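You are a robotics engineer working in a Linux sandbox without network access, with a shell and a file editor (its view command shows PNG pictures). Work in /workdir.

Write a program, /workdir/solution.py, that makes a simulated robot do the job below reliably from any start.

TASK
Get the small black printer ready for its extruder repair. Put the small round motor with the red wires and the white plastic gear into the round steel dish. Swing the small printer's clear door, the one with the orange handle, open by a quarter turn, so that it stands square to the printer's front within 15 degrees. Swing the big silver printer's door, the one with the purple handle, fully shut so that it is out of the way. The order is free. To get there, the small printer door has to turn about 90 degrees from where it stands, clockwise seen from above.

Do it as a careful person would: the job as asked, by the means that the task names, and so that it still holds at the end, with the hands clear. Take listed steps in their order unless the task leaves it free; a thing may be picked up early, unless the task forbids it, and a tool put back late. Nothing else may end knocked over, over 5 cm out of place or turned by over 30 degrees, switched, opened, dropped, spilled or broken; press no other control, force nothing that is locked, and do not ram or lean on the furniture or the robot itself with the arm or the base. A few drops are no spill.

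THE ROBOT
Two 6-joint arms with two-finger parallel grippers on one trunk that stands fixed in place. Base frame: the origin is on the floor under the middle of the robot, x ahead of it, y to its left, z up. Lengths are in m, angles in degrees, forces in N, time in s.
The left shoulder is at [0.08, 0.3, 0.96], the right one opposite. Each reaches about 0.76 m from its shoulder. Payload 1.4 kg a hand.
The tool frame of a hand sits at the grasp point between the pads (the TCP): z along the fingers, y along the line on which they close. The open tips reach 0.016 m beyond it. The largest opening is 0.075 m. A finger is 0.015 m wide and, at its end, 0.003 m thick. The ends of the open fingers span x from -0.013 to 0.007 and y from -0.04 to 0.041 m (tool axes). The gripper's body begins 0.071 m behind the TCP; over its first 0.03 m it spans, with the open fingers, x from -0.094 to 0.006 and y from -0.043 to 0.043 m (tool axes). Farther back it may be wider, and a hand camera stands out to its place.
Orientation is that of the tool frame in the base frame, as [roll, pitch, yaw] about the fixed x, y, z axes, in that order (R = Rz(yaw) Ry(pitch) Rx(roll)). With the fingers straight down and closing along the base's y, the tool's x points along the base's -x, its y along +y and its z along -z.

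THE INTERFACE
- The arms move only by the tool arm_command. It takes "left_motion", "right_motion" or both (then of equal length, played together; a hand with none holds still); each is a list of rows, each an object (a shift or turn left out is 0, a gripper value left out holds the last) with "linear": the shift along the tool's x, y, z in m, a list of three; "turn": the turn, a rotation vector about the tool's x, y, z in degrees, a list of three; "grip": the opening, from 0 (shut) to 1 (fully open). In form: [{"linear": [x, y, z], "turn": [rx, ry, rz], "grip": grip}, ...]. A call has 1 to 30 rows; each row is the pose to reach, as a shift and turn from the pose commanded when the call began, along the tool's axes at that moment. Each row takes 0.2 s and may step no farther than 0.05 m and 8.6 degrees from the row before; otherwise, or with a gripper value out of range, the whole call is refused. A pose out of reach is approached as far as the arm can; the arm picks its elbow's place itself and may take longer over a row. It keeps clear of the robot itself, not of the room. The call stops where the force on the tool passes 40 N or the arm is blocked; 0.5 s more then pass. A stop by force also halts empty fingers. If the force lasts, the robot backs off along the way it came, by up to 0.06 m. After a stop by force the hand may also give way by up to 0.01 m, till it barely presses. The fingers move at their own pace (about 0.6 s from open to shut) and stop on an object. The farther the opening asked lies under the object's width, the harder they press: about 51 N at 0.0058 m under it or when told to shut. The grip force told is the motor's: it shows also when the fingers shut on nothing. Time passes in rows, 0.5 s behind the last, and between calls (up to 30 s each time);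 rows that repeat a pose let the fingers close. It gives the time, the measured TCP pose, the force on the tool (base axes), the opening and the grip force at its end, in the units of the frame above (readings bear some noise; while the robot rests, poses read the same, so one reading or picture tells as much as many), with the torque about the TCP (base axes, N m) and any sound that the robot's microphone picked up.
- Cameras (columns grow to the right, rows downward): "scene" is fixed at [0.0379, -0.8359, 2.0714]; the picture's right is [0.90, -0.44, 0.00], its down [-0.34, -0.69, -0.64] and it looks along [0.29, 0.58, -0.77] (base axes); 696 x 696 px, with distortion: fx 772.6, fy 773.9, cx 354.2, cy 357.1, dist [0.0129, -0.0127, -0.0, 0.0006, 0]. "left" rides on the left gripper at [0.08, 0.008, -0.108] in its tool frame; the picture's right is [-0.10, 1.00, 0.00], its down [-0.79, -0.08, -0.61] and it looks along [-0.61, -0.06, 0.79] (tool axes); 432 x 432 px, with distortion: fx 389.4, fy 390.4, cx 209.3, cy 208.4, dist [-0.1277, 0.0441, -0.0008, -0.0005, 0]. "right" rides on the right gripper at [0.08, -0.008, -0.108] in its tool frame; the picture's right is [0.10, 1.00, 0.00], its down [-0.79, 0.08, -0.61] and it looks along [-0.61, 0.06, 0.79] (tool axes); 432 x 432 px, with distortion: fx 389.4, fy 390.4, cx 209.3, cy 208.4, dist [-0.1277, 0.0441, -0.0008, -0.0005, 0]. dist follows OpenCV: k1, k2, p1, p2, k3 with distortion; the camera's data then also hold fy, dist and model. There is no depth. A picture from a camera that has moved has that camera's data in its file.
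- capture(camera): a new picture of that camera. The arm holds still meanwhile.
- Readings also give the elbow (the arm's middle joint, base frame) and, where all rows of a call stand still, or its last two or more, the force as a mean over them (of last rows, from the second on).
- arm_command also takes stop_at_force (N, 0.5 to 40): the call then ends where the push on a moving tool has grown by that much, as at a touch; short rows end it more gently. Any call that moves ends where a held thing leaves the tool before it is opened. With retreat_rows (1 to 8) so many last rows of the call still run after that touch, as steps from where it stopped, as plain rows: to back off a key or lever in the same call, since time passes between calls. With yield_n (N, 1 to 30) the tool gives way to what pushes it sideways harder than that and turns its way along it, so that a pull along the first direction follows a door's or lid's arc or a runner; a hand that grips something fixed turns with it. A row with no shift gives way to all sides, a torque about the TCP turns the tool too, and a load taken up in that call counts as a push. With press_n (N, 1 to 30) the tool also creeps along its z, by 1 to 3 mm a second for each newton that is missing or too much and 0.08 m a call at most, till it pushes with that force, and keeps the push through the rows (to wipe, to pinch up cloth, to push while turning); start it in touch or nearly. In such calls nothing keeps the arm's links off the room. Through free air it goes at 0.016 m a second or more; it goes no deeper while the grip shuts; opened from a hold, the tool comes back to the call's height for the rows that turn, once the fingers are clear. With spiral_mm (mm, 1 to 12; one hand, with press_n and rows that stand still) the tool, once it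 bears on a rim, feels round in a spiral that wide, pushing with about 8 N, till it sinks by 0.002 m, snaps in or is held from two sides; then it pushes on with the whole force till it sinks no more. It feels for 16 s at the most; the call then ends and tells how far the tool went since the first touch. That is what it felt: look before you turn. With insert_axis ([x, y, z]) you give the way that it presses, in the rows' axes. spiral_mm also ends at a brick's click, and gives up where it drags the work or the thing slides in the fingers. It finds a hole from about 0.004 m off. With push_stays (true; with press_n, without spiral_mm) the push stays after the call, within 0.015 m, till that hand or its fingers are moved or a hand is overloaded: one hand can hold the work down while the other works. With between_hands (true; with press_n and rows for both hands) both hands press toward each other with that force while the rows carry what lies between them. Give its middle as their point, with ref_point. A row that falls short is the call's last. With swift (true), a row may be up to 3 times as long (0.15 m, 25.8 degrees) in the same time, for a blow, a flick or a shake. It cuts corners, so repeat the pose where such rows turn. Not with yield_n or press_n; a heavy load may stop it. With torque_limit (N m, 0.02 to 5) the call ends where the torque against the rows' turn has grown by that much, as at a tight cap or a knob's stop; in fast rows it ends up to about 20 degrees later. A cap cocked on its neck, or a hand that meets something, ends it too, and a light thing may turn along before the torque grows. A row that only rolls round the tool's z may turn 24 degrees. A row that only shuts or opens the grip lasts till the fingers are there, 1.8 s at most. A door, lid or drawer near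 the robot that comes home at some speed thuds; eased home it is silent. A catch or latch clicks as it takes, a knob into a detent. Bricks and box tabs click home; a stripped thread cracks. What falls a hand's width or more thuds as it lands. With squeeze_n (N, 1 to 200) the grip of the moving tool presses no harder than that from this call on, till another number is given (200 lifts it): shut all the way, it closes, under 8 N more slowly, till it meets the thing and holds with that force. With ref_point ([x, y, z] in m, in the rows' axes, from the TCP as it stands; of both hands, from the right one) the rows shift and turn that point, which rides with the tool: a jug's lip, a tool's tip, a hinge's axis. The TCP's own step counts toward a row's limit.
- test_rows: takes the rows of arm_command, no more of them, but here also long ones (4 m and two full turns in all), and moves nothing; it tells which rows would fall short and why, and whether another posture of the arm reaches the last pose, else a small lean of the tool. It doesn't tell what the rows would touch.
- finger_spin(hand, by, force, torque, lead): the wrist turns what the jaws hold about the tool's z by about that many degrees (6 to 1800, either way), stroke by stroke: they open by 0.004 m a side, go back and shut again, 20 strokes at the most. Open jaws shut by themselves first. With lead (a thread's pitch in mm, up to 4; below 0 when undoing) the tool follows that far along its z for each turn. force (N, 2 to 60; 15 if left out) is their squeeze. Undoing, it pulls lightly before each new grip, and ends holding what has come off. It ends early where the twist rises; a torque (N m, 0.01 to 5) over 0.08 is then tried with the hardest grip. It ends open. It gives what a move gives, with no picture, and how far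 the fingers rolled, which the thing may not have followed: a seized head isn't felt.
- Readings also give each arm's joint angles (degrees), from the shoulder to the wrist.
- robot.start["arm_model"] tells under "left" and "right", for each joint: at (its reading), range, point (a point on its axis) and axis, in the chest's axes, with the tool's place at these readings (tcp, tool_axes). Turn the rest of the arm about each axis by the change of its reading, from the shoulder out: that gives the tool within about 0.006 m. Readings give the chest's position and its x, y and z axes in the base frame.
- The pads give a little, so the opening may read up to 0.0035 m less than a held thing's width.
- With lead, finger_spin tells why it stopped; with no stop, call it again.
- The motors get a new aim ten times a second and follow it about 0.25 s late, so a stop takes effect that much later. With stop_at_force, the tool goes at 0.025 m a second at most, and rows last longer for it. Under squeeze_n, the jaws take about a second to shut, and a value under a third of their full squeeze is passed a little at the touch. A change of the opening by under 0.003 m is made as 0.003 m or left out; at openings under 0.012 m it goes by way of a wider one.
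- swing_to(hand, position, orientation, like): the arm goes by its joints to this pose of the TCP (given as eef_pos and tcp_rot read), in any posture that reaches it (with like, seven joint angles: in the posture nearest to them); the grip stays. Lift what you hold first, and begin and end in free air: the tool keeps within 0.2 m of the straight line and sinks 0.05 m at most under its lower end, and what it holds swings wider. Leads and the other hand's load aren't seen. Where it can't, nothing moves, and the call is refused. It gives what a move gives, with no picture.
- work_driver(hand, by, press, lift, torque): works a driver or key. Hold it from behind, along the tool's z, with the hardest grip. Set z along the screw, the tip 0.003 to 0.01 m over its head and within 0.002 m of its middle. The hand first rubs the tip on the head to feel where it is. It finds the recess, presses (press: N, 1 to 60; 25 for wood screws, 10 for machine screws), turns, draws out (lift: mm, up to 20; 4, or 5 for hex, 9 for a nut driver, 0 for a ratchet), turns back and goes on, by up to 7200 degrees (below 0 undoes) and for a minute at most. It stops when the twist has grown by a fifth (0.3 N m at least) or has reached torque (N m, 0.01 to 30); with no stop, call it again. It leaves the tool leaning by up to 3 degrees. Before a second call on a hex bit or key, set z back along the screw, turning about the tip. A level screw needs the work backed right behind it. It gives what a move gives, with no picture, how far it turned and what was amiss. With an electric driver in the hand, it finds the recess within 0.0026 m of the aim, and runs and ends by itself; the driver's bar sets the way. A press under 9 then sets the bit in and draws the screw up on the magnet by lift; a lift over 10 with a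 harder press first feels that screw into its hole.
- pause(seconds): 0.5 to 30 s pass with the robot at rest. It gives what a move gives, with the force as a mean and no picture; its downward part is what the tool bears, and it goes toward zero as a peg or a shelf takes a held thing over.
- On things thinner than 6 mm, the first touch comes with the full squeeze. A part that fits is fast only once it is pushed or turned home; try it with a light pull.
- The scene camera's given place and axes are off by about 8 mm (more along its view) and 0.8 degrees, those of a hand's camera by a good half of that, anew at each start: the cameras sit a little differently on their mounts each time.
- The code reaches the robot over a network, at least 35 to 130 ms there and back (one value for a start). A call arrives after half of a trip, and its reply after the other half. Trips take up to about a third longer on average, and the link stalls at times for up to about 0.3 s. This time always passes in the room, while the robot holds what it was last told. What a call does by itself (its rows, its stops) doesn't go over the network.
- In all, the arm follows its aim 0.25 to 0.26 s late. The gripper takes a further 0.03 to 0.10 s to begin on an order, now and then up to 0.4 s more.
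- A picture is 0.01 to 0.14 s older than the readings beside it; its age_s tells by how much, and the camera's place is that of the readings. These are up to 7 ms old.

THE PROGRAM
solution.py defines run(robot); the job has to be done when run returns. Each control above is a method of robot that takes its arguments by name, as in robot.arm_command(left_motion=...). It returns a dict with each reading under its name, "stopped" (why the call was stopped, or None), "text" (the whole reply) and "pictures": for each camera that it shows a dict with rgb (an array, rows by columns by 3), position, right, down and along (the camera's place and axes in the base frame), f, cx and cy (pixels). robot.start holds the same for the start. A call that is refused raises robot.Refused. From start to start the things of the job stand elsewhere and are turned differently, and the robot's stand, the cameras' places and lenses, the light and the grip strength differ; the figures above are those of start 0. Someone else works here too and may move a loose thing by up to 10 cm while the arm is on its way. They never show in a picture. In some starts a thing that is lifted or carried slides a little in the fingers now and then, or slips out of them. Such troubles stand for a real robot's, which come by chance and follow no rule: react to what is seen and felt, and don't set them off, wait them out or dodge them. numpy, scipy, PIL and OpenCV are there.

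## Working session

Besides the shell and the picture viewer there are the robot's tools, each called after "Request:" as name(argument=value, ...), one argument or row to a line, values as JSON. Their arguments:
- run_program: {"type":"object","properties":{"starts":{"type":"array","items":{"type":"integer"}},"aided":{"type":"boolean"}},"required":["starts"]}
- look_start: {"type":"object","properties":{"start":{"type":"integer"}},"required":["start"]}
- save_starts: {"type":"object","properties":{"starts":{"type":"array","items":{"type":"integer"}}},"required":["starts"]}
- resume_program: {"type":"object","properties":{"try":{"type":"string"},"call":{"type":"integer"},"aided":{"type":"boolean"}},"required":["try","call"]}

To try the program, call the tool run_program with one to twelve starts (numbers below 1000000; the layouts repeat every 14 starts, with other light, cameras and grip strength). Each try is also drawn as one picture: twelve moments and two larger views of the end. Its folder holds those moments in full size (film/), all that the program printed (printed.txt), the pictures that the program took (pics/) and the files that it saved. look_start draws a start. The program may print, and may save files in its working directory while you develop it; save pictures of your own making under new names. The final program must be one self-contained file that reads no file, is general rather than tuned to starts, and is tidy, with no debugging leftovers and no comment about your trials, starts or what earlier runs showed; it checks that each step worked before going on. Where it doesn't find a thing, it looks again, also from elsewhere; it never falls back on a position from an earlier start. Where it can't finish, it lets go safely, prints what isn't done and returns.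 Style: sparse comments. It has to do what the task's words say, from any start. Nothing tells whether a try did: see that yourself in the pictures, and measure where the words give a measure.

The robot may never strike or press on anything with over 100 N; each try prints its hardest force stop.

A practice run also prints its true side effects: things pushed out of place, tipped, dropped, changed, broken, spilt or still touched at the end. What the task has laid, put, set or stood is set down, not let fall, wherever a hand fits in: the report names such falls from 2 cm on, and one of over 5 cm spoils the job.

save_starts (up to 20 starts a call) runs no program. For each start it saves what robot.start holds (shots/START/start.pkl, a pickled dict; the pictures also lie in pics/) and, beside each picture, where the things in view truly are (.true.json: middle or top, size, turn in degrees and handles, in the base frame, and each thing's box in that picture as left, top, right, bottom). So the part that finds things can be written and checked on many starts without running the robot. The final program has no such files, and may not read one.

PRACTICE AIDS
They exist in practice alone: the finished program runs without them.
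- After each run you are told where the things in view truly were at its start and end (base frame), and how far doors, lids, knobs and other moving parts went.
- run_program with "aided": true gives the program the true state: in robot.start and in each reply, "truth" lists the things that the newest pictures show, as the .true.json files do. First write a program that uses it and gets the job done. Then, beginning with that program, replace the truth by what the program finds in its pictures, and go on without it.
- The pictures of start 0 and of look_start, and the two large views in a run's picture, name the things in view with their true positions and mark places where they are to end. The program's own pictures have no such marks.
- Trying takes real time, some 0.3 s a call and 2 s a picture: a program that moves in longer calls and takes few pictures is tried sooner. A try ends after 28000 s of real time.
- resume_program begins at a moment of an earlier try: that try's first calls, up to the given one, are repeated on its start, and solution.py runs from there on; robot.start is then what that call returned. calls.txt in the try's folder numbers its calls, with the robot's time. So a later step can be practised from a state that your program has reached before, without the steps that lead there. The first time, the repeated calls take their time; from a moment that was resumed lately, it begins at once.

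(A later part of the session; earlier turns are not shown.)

```bash
cd /workdir; ls; ls dev; wc -l dev/p*.py
```

```text
__pycache__
dev
pics
runs
shots
solution.py
start0
tmp
ba.py
base.py
cam.py
debug.py
fing.py
kin.py
mk.sh
mont.py
off.py
p1_core.py
p2_vision.py
p3_arm.py
p4_bench.py
p5_doors.py
show.sh
t1.py
t2.py
t3.py
t4.py
t5.py
t6.py
t7.py
t8.py
t9.py
  254 dev/p1_core.py
  157 dev/p2_vision.py
   74 dev/p3_arm.py
  265 dev/p4_bench.py
  153 dev/p5_doors.py
  903 total
```

```bash
cd /workdir; cat dev/p1_core.py dev/p2_vision.py
```

```text
from collections import namedtuple

import cv2
import numpy as np
from scipy.ndimage import gaussian_filter, map_coordinates
from scipy.optimize import least_squares, minimize
from scipy.spatial.transform import Rotation

UP = np.array([0.0, 0.0, 1.0])
JOINTS = [0, 1, 3, 4, 5, 6]
FULL_GAP = 0.075
TIP = 0.0165
# Edges of one shut finger in the tool frame: its inner face, then its outer side.
FINGER_FACE = np.array([[11.5, 0, -62], [4.7, 0, 15.5], [-7.3, 0, 18.2], [-39.5, 0, -27.2]]) / 1000
FINGER_BACK = np.array([[7.7, 0.8, 11.8], [7.7, 6.3, -15.5], [7.7, 15.7, -37.6]]) / 1000


def unit(v):
    return v / np.linalg.norm(v, axis=-1, keepdims=True)


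def spin(degrees):
    return Rotation.from_euler("z", degrees, degrees=True).as_matrix()


def turn(vector):
    return Rotation.from_rotvec(vector, degrees=True).as_matrix()


def heading(v):
    return np.degrees(np.arctan2(v[1], v[0]))


def wrap(degrees):
    return (degrees + 180) % 360 - 180


def aim(yaw, down):
    """Tool axes with the fingers at that heading, dipped by `down`, closing level."""
    return Rotation.from_euler("ZY", [yaw, down + 90], degrees=True).as_matrix()


def resample(corners, step):
    along = np.r_[0, np.cumsum(np.linalg.norm(np.diff(corners, axis=0), axis=1))]
    at = np.linspace(0, along[-1], int(np.ceil(along[-1] / step)) + 1)
    return np.stack([np.interp(at, along, c) for c in np.transpose(corners)], axis=1)


def sample(image, uv, outside=0.0):
    return map_coordinates(image, [uv[..., 1], uv[..., 0]], order=1, cval=outside)


def climb(score, start, steps, rounds=200):
    """Local maximum of score; steps give the scale of each parameter."""
    start, steps = np.array(start, float), np.array(steps, float)
    simplex = np.vstack([np.zeros(len(start)), np.eye(len(start))])
    found = minimize(lambda x: -score(start + x * steps), simplex[0], method="Nelder-Mead",
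                     options={"initial_simplex": simplex, "xatol": 0.03, "fatol": 1e-4, "maxfev": rounds})
    return start + found.x * steps, -found.fun


class Reading:
    def __init__(self, reply, hand):
        self.p = np.array(reply[hand + "_eef_pos"], float)
        self.R = Rotation.from_euler("xyz", reply[hand + "_tcp_rot"], degrees=True).as_matrix()
        self.q = np.array(reply[hand + "_joint angles"], float)[JOINTS]
        self.gap = reply[hand + "_finger_gap"]
        self.force = np.array(reply[hand + "_contact_force"], float)


class Body:
    """Geometry of one arm, with the joint and camera errors that its pictures reveal."""

    def __init__(self, start, hand):
        model = start["arm_model"][hand]
        axes, origin = np.array(start["chest axes"]).T, np.array(start["chest position"])
        self.rest = np.array(model["at"])[JOINTS]
        self.points = np.array(model["point"])[JOINTS] @ axes.T + origin
        self.axes = unit(np.array(model["axis"])[JOINTS] @ axes.T)
        self.limits = np.array(model["range"], float)[JOINTS].T
        self.tcp, self.tool = axes @ model["tcp"] + origin, axes @ np.array(model["tool_axes"]).T
        self.offsets = np.zeros(6)
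        self.mount = np.zeros(3)

    def chain(self, q):
        R, t = np.eye(3), np.zeros(3)
        for point, step in zip(self.points, turn(self.axes * (q - self.rest)[:, None])):
            R, t = R @ step, t + R @ (point - step @ point)
        return R, t

    def error(self, q, offsets=None):
        """Rigid motion from the pose that is read to the real one."""
        R0, t0 = self.chain(q)
        R1, t1 = self.chain(q + (self.offsets if offsets is None else offsets))
        return R1 @ R0.T, t1 - R1 @ R0.T @ t0

    def real(self, reading, offsets=None):
        R, t = self.error(reading.q, offsets)
        return R @ reading.p + t, R @ reading.R

    def bearing(self, p):
        return heading(p - self.points[0])

    def solve(self, p, R):
        """Joint readings for a real pose, and by how much the arm falls short of it."""
        def miss(q):
            A, t = self.chain(q + self.offsets)
            return np.r_[A @ self.tcp + t - p, 0.2 * Rotation.from_matrix(A @ self.tool @ R.T).as_rotvec()]

        guess = np.r_[self.bearing(p), 30, 90, 30, 90, 0]
        fit = least_squares(miss, guess, bounds=self.limits + [[2], [-2]], x_scale=50, gtol=1e-9, max_nfev=30)
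        return fit.x, np.linalg.norm(fit.fun)

    def as_read(self, p, R):
        A, t = self.error(self.solve(p, R)[0])
        return A.T @ (p - t), A.T @ R

    def calibrate(self, views):
        """Fits the errors and returns the room's points that the views share."""
        pairs = [(i, j, *match(views[i], views[j])) for i in range(len(views)) for j in range(i)]
        pairs = [p for p in pairs if len(p[2]) >= 10]
        self.fit_mount([v for v in views if v.reading.gap > FULL_GAP - 0.002])
        if pairs:
            self.fit_offsets(views, pairs)
        for view in views:
            view.place()
        return np.vstack([np.zeros((0, 3))] + [meet(views[i], views[j], a, b) for i, j, a, b in pairs])

    def fit_mount(self, views):
        """The fingers' outline is the only edge that stays put in all pictures."""
        edges = 0
        for view in views:
            grey = np.log(gaussian_filter(view.rgb.mean(axis=2), 0.7) + 10)
            edges = edges + np.sqrt(np.hypot(*np.gradient(grey)))
        half = np.vstack([resample(FINGER_FACE[1:], 0.0025), resample(FINGER_BACK, 0.002)])
        half[:, 1] += FULL_GAP / 2
        outline, view = np.vstack([half, half * [1, -1, 1]]), views[0]

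        def score(image, shift):
            return sample(image, view.pixel((outline - view.eye - shift) @ view.tilt)).mean(axis=-1)

        grid = np.mgrid[-15:16:1.5, -15:16:1.5, -18:19:1.5].reshape(3, -1).T / 1000
        ridges = gaussian_filter(edges, 2) - gaussian_filter(edges, 8)
        rough = grid[np.argmax(score(ridges, grid[:, None]))]
        edges = gaussian_filter(edges, 1)
        self.mount = climb(lambda shift: score(edges, shift), rough, [0.001] * 3)[0]

    def fit_offsets(self, views, pairs):
        """Joint offsets that make the sight lines to matched features meet."""
        first, second = (np.concatenate([np.full(len(p[2]), p[k]) for p in pairs]) for k in (0, 1))
        rays_a, rays_b = (np.vstack([p[k] for p in pairs]) for k in (2, 3))
        share = np.concatenate([np.full(len(p[2]), min(1, np.sqrt(40 / len(p[2])))) for p in pairs])
        spread = np.r_[0.4, 0.5, 0.7, 3, 3, 3, np.full(3 * len(views), 0.15)]

        def misses(x):
            poses = [self.real(v.reading, x[:6]) for v in views]
            eyes = np.array([p + R @ (v.eye + self.mount) for v, (p, R) in zip(views, poses)])
            axes = turn(x[6:].reshape(-1, 3)) @ np.array([R @ v.tilt for v, (_, R) in zip(views, poses)])
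            a = np.einsum("nij,nj->ni", axes[first], rays_a)
            b = np.einsum("nij,nj->ni", axes[second], rays_b)
            base = eyes[second] - eyes[first]
            across_a, across_b = np.cross(base, a), np.cross(base, b)
            return views[0].f * (across_a * b).sum(1) / np.sqrt((across_a ** 2 + across_b ** 2).sum(1))

        x = np.zeros(len(spread))
        for scale in (8, 4, 2, 1, 0.7, 0.7):
            weight = share / np.sqrt(1 + (misses(x) / scale) ** 2) / max(1, scale)
            x = least_squares(lambda x: np.r_[weight * misses(x), x / spread], x, max_nfev=3).x
        self.offsets = x[:6]


def match(a, b):
    """Sight lines, in each camera's axes, of the features that two views share."""
    (rays_a, marks_a), (rays_b, marks_b) = a.features(), b.features()
    none = np.zeros((0, 3)), np.zeros((0, 3))
    if min(len(rays_a), len(rays_b)) < 10 or np.linalg.norm(a.c - b.c) < 0.03:
        return none
    found = [(m.queryIdx, m.trainIdx) for m, n in cv2.BFMatcher().knnMatch(marks_a, marks_b, k=2)
             if m.distance < 0.75 * n.distance]
    if len(found) < 10:
        return none
    rays_a, rays_b = rays_a[[i for i, _ in found]], rays_b[[j for _, j in found]]
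    normal = unit(np.cross(b.c - a.c, rays_a @ a.R.T))
    keep = np.abs((normal * (rays_b @ b.R.T)).sum(1)) < 0.06
    rays_a, rays_b = rays_a[keep], rays_b[keep]
    if len(rays_a) < 10:
        return none
    inliers = cv2.findEssentialMat(rays_a[:, :2] / rays_a[:, 2:], rays_b[:, :2] / rays_b[:, 2:],
                                   np.eye(3), cv2.RANSAC, 0.999, 1 / a.f)[1]
    return none if inliers is None else (rays_a[inliers.ravel() > 0], rays_b[inliers.ravel() > 0])


def meet(a, b, rays_a, rays_b):
    rays_a, rays_b = rays_a @ a.R.T, rays_b @ b.R.T
    normal = np.cross(rays_a, rays_b)
    far = (np.cross(b.c - a.c, rays_b) * normal).sum(axis=1) / ((normal ** 2).sum(axis=1) + 1e-9)
    return (a.c + far[:, None] * rays_a)[np.linalg.norm(normal, axis=1) > 0.12]


class View:
    """A picture of a hand camera, placed in the base frame."""

    def __init__(self, picture, reading, body):
        self.rgb = np.asarray(picture["rgb"])[..., :3].astype(np.float32)
        self.reading, self.body, self.cache = reading, body, {}
        self.f = picture["f"]
        self.scale = np.array([self.f, picture.get("fy", self.f)])
        self.centre = np.array([picture["cx"], picture["cy"]])
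        self.dist = np.array(picture.get("dist", np.zeros(5)), float)
        axes = np.array([picture["right"], picture["down"], picture["along"]]).T
        self.tilt = Rotation.from_matrix(reading.R.T @ axes).as_matrix()
        self.eye = reading.R.T @ (np.array(picture["position"]) - reading.p)
        self.place()

    def place(self):
        p, R = self.body.real(self.reading)
        self.c, self.R = p + R @ (self.eye + self.body.mount), R @ self.tilt
        self.clear = self.free_of_hand()

    def pixel(self, points):
        k1, k2, p1, p2, k3 = self.dist
        xy = np.clip(points[..., :2] / np.maximum(points[..., 2:], 1e-3), -1.2, 1.2)
        x, y = xy[..., 0], xy[..., 1]
        r = x * x + y * y
        bend = np.stack([2 * p1 * x * y + p2 * (r + 2 * x * x), p1 * (r + 2 * y * y) + 2 * p2 * x * y], -1)
        return (xy * (1 + r * (k1 + r * (k2 + r * k3)))[..., None] + bend) * self.scale + self.centre

    def project(self, points):
        return self.pixel((points - self.c) @ self.R)

    def sight(self, uv):
        K = np.array([[self.scale[0], 0, self.centre[0]], [0, self.scale[1], self.centre[1]], [0, 0, 1]])
        xy = cv2.undistortPoints(np.array(uv, float).reshape(-1, 1, 2), K, self.dist).reshape(-1, 2)
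        return unit(np.c_[xy, np.ones(len(xy))])

    def free_of_hand(self):
        hand = np.zeros(self.rgb.shape[:2], np.uint8)
        finger = np.vstack([FINGER_FACE, FINGER_BACK, [[0.01, 0.032, -0.066], [-0.07, 0.03, -0.066]]])
        finger[:, 1] += self.reading.gap / 2
        palm = np.array([[x, y, -0.062] for x in (0.004, -0.09) for y in (-0.055, 0.055)])
        for part in (finger, finger * [1, -1, 1], palm):
            uv = self.pixel((part - self.eye - self.body.mount) @ self.tilt)
            cv2.fillConvexPoly(hand, cv2.convexHull(np.round(uv).astype(np.int32)), 1)
        return 1 - cv2.dilate(hand, np.ones((5, 5))).astype(np.float32)

    def features(self):
        if "features" not in self.cache:
            grey = (255 * (self.rgb.mean(axis=2) / 255) ** 0.6).astype(np.uint8)
            room = cv2.erode(self.clear, np.ones((11, 11))).astype(np.uint8)
            grey, room = (cv2.resize(a, None, fx=2, fy=2) for a in (grey, room))
            points, marks = cv2.SIFT_create(1500, contrastThreshold=0.015).detectAndCompute(grey, room)
            uv = np.array([p.pt for p in points]).reshape(-1, 2) / 2 - 0.375
            self.cache["features"] = (self.sight(uv) if len(uv) else uv), marks
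        return self.cache["features"]


def evidence(view, kind, blur):
    """How strongly each pixel shows brightness or one of the colours."""
    key = kind, round(2 * blur) / 2
    if kind not in view.cache:
        r, g, b = np.moveaxis(cv2.GaussianBlur(view.rgb, (0, 0), 0.5), 2, 0)
        if kind == "light":
            view.cache[kind] = np.sqrt((r + g + b) / 3 + 5) / 4
        elif kind == "edge":
            view.cache[kind] = 2 * np.tanh(6 * np.hypot(*np.gradient(evidence(view, "light", 0.5))))
        elif kind == "red":
            view.cache[kind] = np.clip(5 * (r - g - 0.5 * np.abs(g - b)) / (r + 25) - 0.3, 0, 1.5)
        elif kind == "blue":
            view.cache[kind] = np.clip(4 * np.minimum(b - r, 3 * (g - r)) / (b + 25) - 0.7, 0, 1.5)
        elif kind == "orange":
            view.cache[kind] = np.clip(3 * np.minimum(r - b, 3 * (r - g)) / (r + 120), 0, 1.5)
        else:
            view.cache[kind] = np.clip(4 * np.minimum(b - g, 6 * (r - g) + 0.3 * b) / (b + 60), 0, 1.5)
    if key not in view.cache:
        view.cache[key] = cv2.GaussianBlur(view.cache[kind], (0, 0), max(key[1], 0.3))
    return view.cache[key]


def circle(radius, height=0.0, count=36):
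    angles = np.linspace(0, 2 * np.pi, count, endpoint=False)
    return np.c_[radius * np.cos(angles), radius * np.sin(angles), np.full(count, height)]


def border(points, kind, weight, depth=(0, 0, 0)):
    """The closed edge of a plate; depth is half of the plate's thickness."""
    n = len(points)
    along = np.roll(points, -1, axis=0) - np.roll(points, 1, axis=0)
    return (points, along, points - points.mean(axis=0), np.tile(depth, (n, 1)),
            np.zeros(n), np.full(n, kind), np.full(n, weight / n))


def tube(corners, radius, kind, weight, step=0.003):
    line = resample(np.array(corners, float), step)
    along, n = np.gradient(line, axis=0), 2 * len(line)
    return (np.vstack([line, line]), np.vstack([along, -along]), np.zeros((n, 3)), np.zeros((n, 3)),
            np.full(n, radius), np.full(n, kind), np.full(n, weight / n))


def seam(radius, height):
    ring = circle(radius, height, 60)
    return tube(np.vstack([ring, ring[:1]]), 0.0003, "edge", 1, 0.006)


class Shape:
    """Edges of a rigid thing; each is brighter or more coloured on its inner side."""

    def __init__(self, *strands, period=360):
        self.points, along, self.outward, self.depth, self.radius, self.kind, weight = (
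            np.concatenate(column) for column in zip(*strands))
        self.along, self.weight, self.period = unit(along), weight / weight.sum(), period
        self.kinds = {kind: self.kind == kind for kind in np.unique(self.kind)}

    def flanks(self, view, place, yaw, width):
        R = spin(yaw)
        normal = unit(np.cross(self.along, self.points + (place - view.c) @ R))
        out = (normal * self.outward).sum(axis=1)
        normal[out < 0] *= -1
        reach = self.radius + np.abs((normal * self.depth).sum(axis=1))
        inset = np.minimum(width, reach + np.abs(out))
        return [(self.points + normal * k[:, None]) @ R.T + place for k in (reach - inset, reach + width)]

    def score(self, view, place, yaw, width, shifts=np.zeros((1, 3))):
        """Mean contrast across the edges that are in view, for each shift of the place."""
        pixel = np.linalg.norm(place - view.c) / view.f
        width = max(width, 1.3 * pixel)
        inner, outer = (view.project(p + shifts[:, None]) for p in self.flanks(view, place, yaw, width))
        seen = sample(view.clear, inner) * sample(view.clear, outer) * self.weight
        contrast = np.zeros(seen.shape)
        for kind, part in self.kinds.items():
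            image = evidence(view, kind, 0.45 * width / pixel)
            contrast[:, part] = sample(image, inner[:, part]) - sample(image, outer[:, part])
        # A tube seen end-on proves nothing either way.
        length = np.linalg.norm(np.cross(self.along, unit(self.points + (place - view.c) @ spin(yaw))), axis=1)
        proof = 0.35 + np.where(self.radius > 0.001, length, 1) * (np.tanh(1.5 * contrast) - 0.35)
        return (seen * proof).sum(axis=1) / (0.7 * seen.sum(axis=1) + 0.3)


def gear_shape(dip):
    """The gear about its disc's middle, its shaft along x and dipping by so many degrees."""
    R = turn([0, 90 + dip, 0])
    disc = border(circle(GEAR_RADIUS) @ R.T, "light", 3, R[:, 2] * 0.0015)
    shaft = tube(np.outer([0.012, 0.0245], R[:, 2]), 0.0031, "light", 1)
    return Shape(disc, shaft, period=360 if dip > -90 else 1)


def motor_shape():
    ear = np.array([[23.4, 1.5], [20.4, 5.2], [9.4, 13.3], [4.2, 15.7], [0, 16.2]])
    half = np.vstack([ear, (ear * [-1, 1])[-2::-1]])
    flange = resample(np.c_[np.vstack([half, -half, half[:1]]), np.full(2 * len(half) + 1, 14)], 3)[:-1]
    plug = resample(np.array([[-47.8, 11, 5], [-35.2, 11, 5], [-35.2, 22.2, 5], [-47.8, 22.2, 5],
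                              [-47.8, 11, 5]]), 3)[:-1]
    wires = [tube(wire, 0.0026, "red", len(wire) / 5) for wire in WIRES]
    return Shape(border(flange @ spin(20).T / 1000, "light", 3), border(plug / 1000, "light", 1), *wires)


def handle_shape(colour, height, leg, bend, radius):
    """An upright bow handle about its bar's middle; x points away from the door."""
    arc = circle(bend, count=16)[:5] + [-bend, height / 2 - bend, 0]
    top = np.vstack([arc, [-leg, height / 2, 0]])[:, [0, 2, 1]]
    return Shape(tube(np.vstack([(top * [1, 1, -1])[::-1], top]), radius, colour, 1))


GEAR_RADIUS = 0.012
WIRES = [np.c_[wire, np.full(len(wire), 1.5)] / 1000 for wire in (
    [(-40, 10), (-36.6, 0.7), (-28.4, -9.5), (-20.2, -16.7), (-15.7, -18.3)],
    [(-20.2, -1.3), (-28.4, 10), (-34, 25.3)],
    [(13, 21.2), (12, 29.4), (7.9, 37.2), (-0.3, 42.1)])]
RIM_RADIUS, RIM_HEIGHT, FLOOR_RADIUS, FLOOR_HEIGHT = 0.0555, 0.031, 0.0468, 0.009
DISH = Shape(border(circle(RIM_RADIUS, RIM_HEIGHT, 60), "light", 1),
             seam(RIM_RADIUS, RIM_HEIGHT), seam(FLOOR_RADIUS, FLOOR_HEIGHT), period=1)
MOTOR = motor_shape()
GEAR = gear_shape(22)
STICK = Shape(tube([[0, 0, 0.05], [0, 0, 0.093]], 0.0125, "blue", 2),
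              tube([[0, 0, 0.005], [0, 0, 0.035]], 0.012, "light", 1), period=1)


def rough_fit(shape, view, place, reach, depths=(0.0,), step=0.004):
    """Best place and heading on a grid round `place`."""
    ticks = np.arange(-reach, reach + step / 2, step)
    shifts = np.stack(np.meshgrid(ticks, ticks, depths), -1).reshape(-1, 3)
    yaws = np.arange(0, shape.period, 15)
    scores = np.array([shape.score(view, place, yaw, 0.8 * step, shifts) for yaw in yaws])
    i, j = np.unravel_index(scores.argmax(), scores.shape)
    return place + shifts[j], yaws[i], scores[i, j]


def fine_fit(shape, views, place, yaw, slack, widths=(0.0025, 0.0012)):
    """Refines a pose; along the line of sight it may stray by about `slack`."""
    ray = unit(place - views[-1].c)
    side = unit(np.cross(ray, UP + [0.01, 0, 0]))
    axes, x = np.array([side, np.cross(ray, side), ray]), np.array([0, 0, 0, yaw], float)
    for width in widths:
        def score(x):
            fit = np.mean([shape.score(v, place, x[3], width, x[None, :3] @ axes)[0] for v in views])
            return fit - 0.01 * (x[2] / slack) ** 2
        x, value = climb(score, x, [width, width, min(slack, 4 * width), 2500 * width], 150)
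    return place + x[:3] @ axes, wrap(x[3]), value


def blobs(view, kind, radius, level, count):
    """Places on a level plane where the picture shows a patch of about that radius."""
    step = radius / 5
    ticks = np.arange(-0.45, 0.45, step)
    plane = np.stack(np.meshgrid(view.c[0] + ticks, view.c[1] + ticks, [level]), -1)[:, :, 0]
    uv = view.project(plane)
    seen = sample(view.clear, uv) * ((plane - view.c) @ view.R[:, 2] > 0.05)
    shown = sample(evidence(view, kind, 1), uv) * seen
    inner, outer = (gaussian_filter(shown, s) / (gaussian_filter(seen, s) + 0.01) for s in (3, 6))
    patch = (inner - outer) * (gaussian_filter(seen, 3) > 0.3)
    peaks = (patch == cv2.dilate(patch, np.ones((7, 7)))) & (patch > 0)
    return plane[peaks][np.argsort(-patch[peaks])[:count]]
```

```bash
cd /workdir; cat dev/p3_arm.py dev/p4_bench.py
```

```text
class Setback(Exception):
    """A step did not go as planned."""


class Arm:
    """Moves one hand between real poses, given as a place, a heading and a dip."""

    def __init__(self, robot, hand):
        self.robot, self.hand, self.body = robot, hand, Body(robot.start, hand)
        self.now = Reading(robot.start, hand)
        self.sent = self.now.p, self.now.R
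        self.yaw, self.down = heading(-self.now.R[:, 0]), 90
        self.lag, self.text = np.zeros(3), ""

    @property
    def place(self):
        return self.body.real(self.now)[0]

    def rows(self, poses):
        p0, R0 = self.sent
        return [{"linear": (R0.T @ (p - p0)).tolist(),
                 "turn": Rotation.from_matrix(R0.T @ R).as_rotvec(degrees=True).tolist()} for p, R in poses]

    def play(self, poses, gap=None, **options):
        for first in range(0, len(poses), 30):
            part = poses[first:first + 30]
            rows = [row if gap is None else dict(row, grip=min(1.0, gap / FULL_GAP)) for row in self.rows(part)]
            reply = self.robot.arm_command(**{self.hand + "_motion": rows}, **options)
            self.now, self.text, self.sent = Reading(reply, self.hand), reply["text"], part[-1]
            if reply["stopped"]:
                self.sent, self.lag = (self.now.p, self.now.R), np.zeros(3)
                raise Setback(f"the {self.hand} arm was stopped: {reply['stopped']}")

    def move(self, place, yaw=None, down=None, gap=None, step=0.04, exact=False):
        """With `exact`, it makes up for what friction and sag took from the move before."""
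        yaw, down = self.yaw if yaw is None else yaw, self.down if down is None else down
        place, trim = np.array(place, float), self.lag * exact
        if abs(yaw - self.yaw) > 120:
            self.move((self.place + place) / 2, (self.yaw + yaw) / 2, (self.down + down) / 2, gap, step)
        (p0, R0), (p1, R1) = self.sent, self.body.as_read(place, aim(yaw, down))
        shift, twist = p1 + trim - p0, Rotation.from_matrix(R0.T @ R1).as_rotvec(degrees=True)
        count = int(max(np.linalg.norm(shift) / step, np.linalg.norm(twist) / 7)) + 1
        self.yaw, self.down = yaw, down
        self.play([(p0 + shift * k, R0 @ turn(twist * k)) for k in np.arange(1, count + 1) / count], gap)
        self.lag = np.clip(place + trim - self.place, -0.012, 0.012)
        return np.linalg.norm(place - self.place)

    def follow(self, places, yaws):
        self.yaw = yaws[-1]
        self.play([self.body.as_read(place, aim(yaw, self.down)) for place, yaw in zip(places, yaws)])

    def relax(self):
        self.play([(self.now.p, self.now.R)])
        self.lag = np.zeros(3)

    def reaches(self, places, yaw, down):
        R = aim(yaw, down)
        if any(self.body.solve(p, R)[1] > 0.001 for p in places):
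            return False
        rows = self.rows([self.body.as_read(p, R) for p in places])
        return "fall short" not in self.robot.test_rows(**{self.hand + "_motion": rows})["text"]

    def grip(self, gap, **options):
        self.play([self.sent] * 2, gap, **options)
        return self.now.gap

    def look(self):
        return View(self.robot.capture(camera=self.hand)["pictures"][self.hand], self.now, self.body)

    def look_from(self, pose):
        self.move(*pose)
        return self.look()


Sighting = namedtuple("Sighting", "place yaw score")
# A thing is sought as a patch of some colour, size and height; its shape's origin lies `rise` over the bench.
Thing = namedtuple("Thing", "name shape colour size height rise spread sure")
# How to pinch a part: the tool's heading against the part's, its width, the tips' height, the squeeze, its outline.
Pinch = namedtuple("Pinch", "turn width tips squeeze outline")
Hold = namedtuple("Hold", "offset turn gap origin yaw down")

THE_DISH = Thing("dish", DISH, "light", 0.055, 0.02, 0, 0.04, 0.36)
THE_STICK = Thing("glue stick", STICK, "blue", 0.016, 0.075, 0, 0.028, 0.55)
THE_MOTOR = Thing("motor", MOTOR, "red", 0.035, 0, 0, 0.032, 0.42)
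THE_GEAR = Thing("gear", GEAR, "light", 0.012, 0.01, 0.0117, 0.016, 0.7)
PINCHES = {
    "motor": Pinch(20, 0.0365, 0.004, 30, np.vstack([MOTOR.points, circle(0.0185)])),
    "gear": Pinch(0, 0.024, 0.003, 15, GEAR.points),
}
POSTS = {
    "dish": [(UP * RIM_HEIGHT, RIM_RADIUS + 0.002)],
    "glue stick": [(UP * 0.098, 0.014)],
    "motor": [(UP * 0.02, 0.0185), (np.array([0.017, 0.006, 0.017]), 0.006), (np.array([-0.017, -0.006, 0.017]), 0.006),
              (np.array([-0.0415, 0.0165, 0.02]), 0.008)],
}
SURVEY = [((0.26, 0.42, 0.98), 30, 100), ((0.26, 0.38, 0.98), -20, 100), ((0.26, 0.30, 0.98), 40, 100),
          ((0.30, 0.22, 0.94), -40, 90), ((0.38, 0.14, 0.98), -5, 90), ((0.38, 0.18, 0.94), -60, 90)]
WIDER = [((0.34, 0.10, 0.94), -35, 90), ((0.36, 0.30, 0.98), 0, 90), ((0.26, 0.26, 0.94), 30, 110),
         ((0.26, 0.38, 0.98), 60, 100), ((0.26, 0.46, 0.94), 0, 110), ((0.36, 0.42, 0.96), 20, 90)]
TRAVEL = 0.15
IN_DISH = 0.012


def hand_points(gap):
    """Points on the fingers, the gripper's body and the camera, in the tool frame."""
    finger = np.vstack([resample(FINGER_FACE, 0.005), resample(FINGER_BACK, 0.005),
                        resample(FINGER_FACE[2:] + [[0, 0.003, 0], [0, 0.012, 0]], 0.005)]) + [0, gap / 2, 0]
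    body = np.mgrid[-94:7:10, -50:51:10, -66:-65].reshape(3, -1).T / 1000
    camera = np.mgrid[20:101:10, -25:26:10, -90:-89].reshape(3, -1).T / 1000
    return np.vstack([finger, finger * [1, -1, 1], body, camera])


def clearance(points, posts):
    """Least distance of the points from upright cylinders, each given as its top's middle and its radius."""
    gaps = [np.maximum(np.linalg.norm((points - top)[..., :2], axis=-1) - radius, points[..., 2] - top[2])
            for top, radius in posts]
    return np.min([np.ones(points.shape[:-1])] + gaps, axis=(0, -1))


def level_distance(a, b):
    return np.linalg.norm((a - b)[:2])


def best_of(sightings):
    return max(filter(None, sightings), key=lambda s: s.score, default=None)


class Bench:
    """Finds the loose parts and moves them into the dish."""

    def __init__(self, arm):
        self.arm, self.known, self.level = arm, {}, None

    def survey(self):
        views = []
        for poses in (SURVEY, WIDER):
            views += [self.arm.look_from(pose) for pose in poses]
            heights = self.arm.body.calibrate(views)[:, 2]
            heights = heights[(heights > 0.5) & (heights < 0.88)]
            log('calib', self.arm.body.offsets, self.arm.body.mount * 1000, len(heights))
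            if len(heights) >= 40:
                break
        else:
            raise Setback("the bench shows too little to measure it")
        self.level = heights[np.argmax((np.abs(heights[:, None] - heights) < 0.006).sum(axis=1))]
        dishes = [d for d in (self.search(THE_DISH, view, 0.03) for view in views) if d]
        log('level', self.level, [(d.place * 1000, round(d.score, 2)) for d in dishes])
        if dishes:
            self.level = np.median([d.place[2] for d in dishes])
        for thing in (THE_DISH, THE_STICK, THE_MOTOR, THE_GEAR):
            found = [s for s in (self.search(thing, view) for view in views) if s]
            self.known[thing.name] = max(found, key=lambda s: s.score, default=None)
            log(thing.name, [(s.place * 1000, round(s.yaw), round(s.score, 2)) for s in found])

    def search(self, thing, view, slack=0.004):
        """The best match anywhere in the picture and within the arm's working range."""
        spots = [p for p in blobs(view, thing.colour, thing.size, self.level + thing.height, int(0.25 / thing.size))
                 if 0.1 < level_distance(p, self.arm.body.points[0]) < 0.6]
        rough = [rough_fit(thing.shape, view, np.r_[p[:2], self.level + thing.rise], thing.spread) for p in spots]
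        rough.sort(key=lambda fit: -fit[2])
        found = [self.confirm(thing, view, place, yaw, slack) for place, yaw, _ in rough[:3]]
        return max(filter(None, found), key=lambda s: s.score, default=None)

    def confirm(self, thing, view, place, yaw, slack):
        seen = Sighting(*fine_fit(thing.shape, [view], place, yaw, slack))
        if thing.name == 'gear':
            face = np.vstack([circle(r, count=10) for r in (0.002, 0.005, 0.008)])[:, ::-1] @ spin(seen.yaw).T
            shades = sample(evidence(view, "light", 0.5), view.project(seen.place + face))
            if unit(seen.place - view.c) @ spin(seen.yaw)[:, 0] > 0.2 and shades.min() < 0.78 * shades.max():
                return None
        return seen if seen.score > thing.sure else None

    def recheck(self, thing, view, near, slack=0.004, reach=0.024):
        place = np.r_[near[:2], self.level + thing.rise]
        depths = np.linspace(-slack, slack, 5) if thing is THE_DISH else (0.0,)
        seen = self.confirm(thing._replace(sure=thing.sure - 0.1), view, *rough_fit(thing.shape, view, place, reach, depths)[:2], slack)
        log('recheck', thing.name, seen and (seen.place * 1000, round(seen.yaw), round(seen.score, 2)))
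        return seen

    def find(self, thing):
        """Where the thing was last seen, or else the result of looking round for it."""
        if not self.known.get(thing.name):
            self.rise()
            here = self.arm.place
            for pose in sorted(SURVEY + WIDER, key=lambda p: level_distance(p[0] + spin(p[1]) @ [0.08, 0, 0], here)):
                self.known[thing.name] = self.search(thing, self.arm.look_from(pose))
                log('find', thing.name, self.known[thing.name])
                if self.known[thing.name]:
                    break
            else:
                raise Setback(f"the {thing.name} is not to be seen")
        return self.known[thing.name]

    def over(self, place, height):
        return np.r_[place[:2], self.level + height]

    def rise(self):
        if self.arm.place[2] < self.level + TRAVEL - 0.02:
            self.arm.move(self.over(self.arm.place, TRAVEL))

    def posts(self, *names):
        return [(self.known[name].place + spin(self.known[name].yaw) @ top, radius)
                for name in names if self.known.get(name) for top, radius in POSTS[name]]

    def grasp_pose(self, part, seen):
        """Heading and dip of the tool that pinch the part squarely and keep clear of its neighbours."""
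        pinch, arm = PINCHES[part.name], self.arm
        bearing = arm.body.bearing(seen.place)
        hand = hand_points(pinch.width + 0.02) - [0, 0, TIP]
        posts = self.posts(*(n for n in ("dish", "glue stick", "motor") if n != part.name))
        choices = []
        for flip in (0, 180):
            for skew in (0, -10, 10, -20, 20, -30, 30):
                for down in (80, 90, 105, 120):
                    swing = wrap(seen.yaw + pinch.turn + flip + skew - bearing)
                    room = clearance(hand @ aim(bearing + swing, down).T + self.over(seen.place, pinch.tips), posts)
                    cost = (skew / 15) ** 2 + abs(down - 90) / 8 + (swing / 100) ** 2 + max(0, 0.015 - room) / 0.002
                    if abs(swing) < 115:
                        choices.append((cost, bearing + swing, down))
        for cost, yaw, down in sorted(choices):
            target = self.pinch_place(part, seen, yaw, down)
            if arm.reaches([self.over(target, TRAVEL), self.over(target, 0.09), target], yaw, down):
                log('grasp', part.name, round(cost, 1), round(yaw), down)
                return yaw, down
        raise Setback(f"the {part.name} is out of reach")

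    def pinch_place(self, part, seen, yaw, down):
        pads = aim(yaw, down) @ [-0.002, 0, TIP - 0.006]
        return self.over(seen.place, PINCHES[part.name].tips + 0.006 + 0.002 * (down > 90)) - pads

    def pick(self, part):
        arm, pinch = self.arm, PINCHES[part.name]
        seen = self.find(part)
        yaw, down = self.grasp_pose(part, seen)
        self.rise()
        arm.move(self.over(self.pinch_place(part, seen, yaw, down), TRAVEL), yaw, down, pinch.width + 0.02)
        for height in (0.07, 0.03):
            arm.move(self.pinch_place(part, seen, yaw, down) + UP * height, step=0.025, exact=height < 0.05)
            view = arm.look()
            now = self.recheck(part, view, seen.place, 0.008 if part is THE_MOTOR else 0.002)
            self.known[part.name] = now or self.search(part, view)
            if not now or level_distance(now.place, seen.place) > 0.02 or abs(wrap(now.yaw - seen.yaw)) > 15:
                raise Setback(f"the {part.name} is not where it was")
            if part is THE_MOTOR:
                self.level += 0.5 * (now.place[2] - 0.001 - self.level)
            seen = now
        target = self.pinch_place(part, seen, yaw, down)
        arm.move(target + UP * 0.012, step=0.012, exact=True)
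        if arm.move(target, step=0.012, exact=True) > 0.003:
            arm.move(target, exact=True)
        log('miss', (arm.place - target) * 1000)
        self.known[part.name] = None
        gap = arm.grip(0, squeeze_n=pinch.squeeze)
        if not pinch.width - 0.008 < gap < pinch.width + 0.006:
            arm.grip(pinch.width + 0.02)
            raise Setback(f"the fingers missed the {part.name}")
        R = aim(yaw, down)
        return Hold((seen.place - arm.place) @ R * [1, 0, 1], seen.yaw - yaw, gap, arm.place, yaw, down)

    def set_down_poses(self, part, hold, yaws):
        """Tool places and headings that lay the part on the dish's floor, the roomiest first."""
        dish, motor = self.known["dish"].place, part is THE_GEAR and self.known.get("motor")
        spots = np.mgrid[-36:37:3, -36:37:3, 0:1].reshape(3, -1).T / 1000 + dish + UP * (IN_DISH + part.rise)
        posts = self.posts("glue stick", *(["motor"] if motor else []))
        wires = [(p, 0.003) for p in np.vstack(WIRES) @ spin(motor.yaw).T + motor.place + UP * 0.01] if motor else []
        choices = []
        for yaw in yaws:
            R = aim(yaw, hold.down)
            outline = PINCHES[part.name].outline @ spin(yaw + hold.turn).T
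            points = np.vstack([outline, (hand_points(hold.gap + 0.012) - hold.offset) @ R.T]) + spots[:, None]
            height = points[..., 2] - dish[2]
            wall = np.interp(height, [FLOOR_HEIGHT, RIM_HEIGHT], [FLOOR_RADIUS, RIM_RADIUS - 0.002])
            inside = np.maximum(wall - np.linalg.norm((points - dish)[..., :2], axis=-1), height - RIM_HEIGHT)
            room = np.minimum(inside.min(axis=1), clearance(points, posts))
            merit = room + 0.3 * np.minimum(clearance(outline + spots[:, None], wires), 0.003)
            merit -= 0.00002 * abs(yaw - self.arm.yaw)
            best = merit.argmax()
            choices.append((merit[best], yaw, spots[best] - R @ hold.offset))
        log('spots', [(round(c[0] * 1000), round(c[1])) for c in choices])
        return [(place, yaw) for _, yaw, place in sorted(choices, key=lambda c: -c[0])]

    def carry(self, part, hold, place, yaw):
        arm = self.arm
        height = hold.origin[2] - self.level + RIM_HEIGHT + 0.011
        way = np.linspace(self.over(arm.place, height), self.over(place, height), 12)
        hand = hand_points(hold.gap)
        swept = np.array([hand @ aim(y, hold.down).T + p for p, y in zip(way, np.linspace(arm.yaw, yaw, 12))])
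        if clearance(swept, self.posts("glue stick")).min() < 0.008:
            height = TRAVEL
        if arm.place[2] < self.level + height - 0.015:
            arm.move(self.over(arm.place, height), step=0.015, exact=False)
            if arm.place[2] < self.level + height - 0.003:
                arm.move(self.over(arm.place, height), exact=True)
            self.check_hold(part, hold)
        arm.move(self.over(place, height), yaw, hold.down, step=0.025, exact=True)
        self.check_hold(part, hold)

    def check_hold(self, part, hold):
        if self.arm.now.gap < 0.002:
            raise Setback(f"the {part.name} slipped out")

    def put(self, part, hold):
        arm = self.arm
        for _ in range(4):
            dish = self.known["dish"]
            bearing = arm.body.bearing(dish.place)
            yaws = [y for y in arm.yaw + np.arange(-180, 181, 20) if abs(y - bearing) < 105]
            for place, yaw in self.set_down_poses(part, hold, yaws):
                if arm.reaches([place + UP * 0.035, place], yaw, hold.down):
                    break
            else:
                raise Setback("the dish is out of reach")
            self.carry(part, hold, place, yaw)
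            self.track_dish(arm.look())
            if level_distance(self.known["dish"].place, dish.place) < 0.015:
                break
        else:
            raise Setback("the dish does not stay in place")
        target = self.set_down_poses(part, hold, [yaw])[0][0]
        arm.move(target + UP * 0.024, step=0.012, exact=True)
        arm.move(target + UP * 0.01, step=0.012, exact=True)
        arm.move(target, step=0.012, exact=True)
        log('miss', (arm.place - target) * 1000)
        self.check_hold(part, hold)
        place = arm.place + aim(yaw, hold.down) @ hold.offset
        arm.grip(arm.now.gap + 0.012)
        self.known[part.name] = Sighting(place, yaw + hold.turn, 0)
        arm.move(arm.place + UP * 0.04, step=0.015)

    def track_dish(self, view):
        before = self.known["dish"]
        self.known["dish"] = (self.recheck(THE_DISH, view, before.place, 0.008)
                              or self.recheck(THE_DISH, view, before.place, reach=0.12))
        shift = self.find(THE_DISH).place - before.place
        motor = self.known.get("motor")
        if motor and level_distance(motor.place, before.place) < FLOOR_RADIUS:
            self.known["motor"] = motor._replace(place=motor.place + shift)
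```

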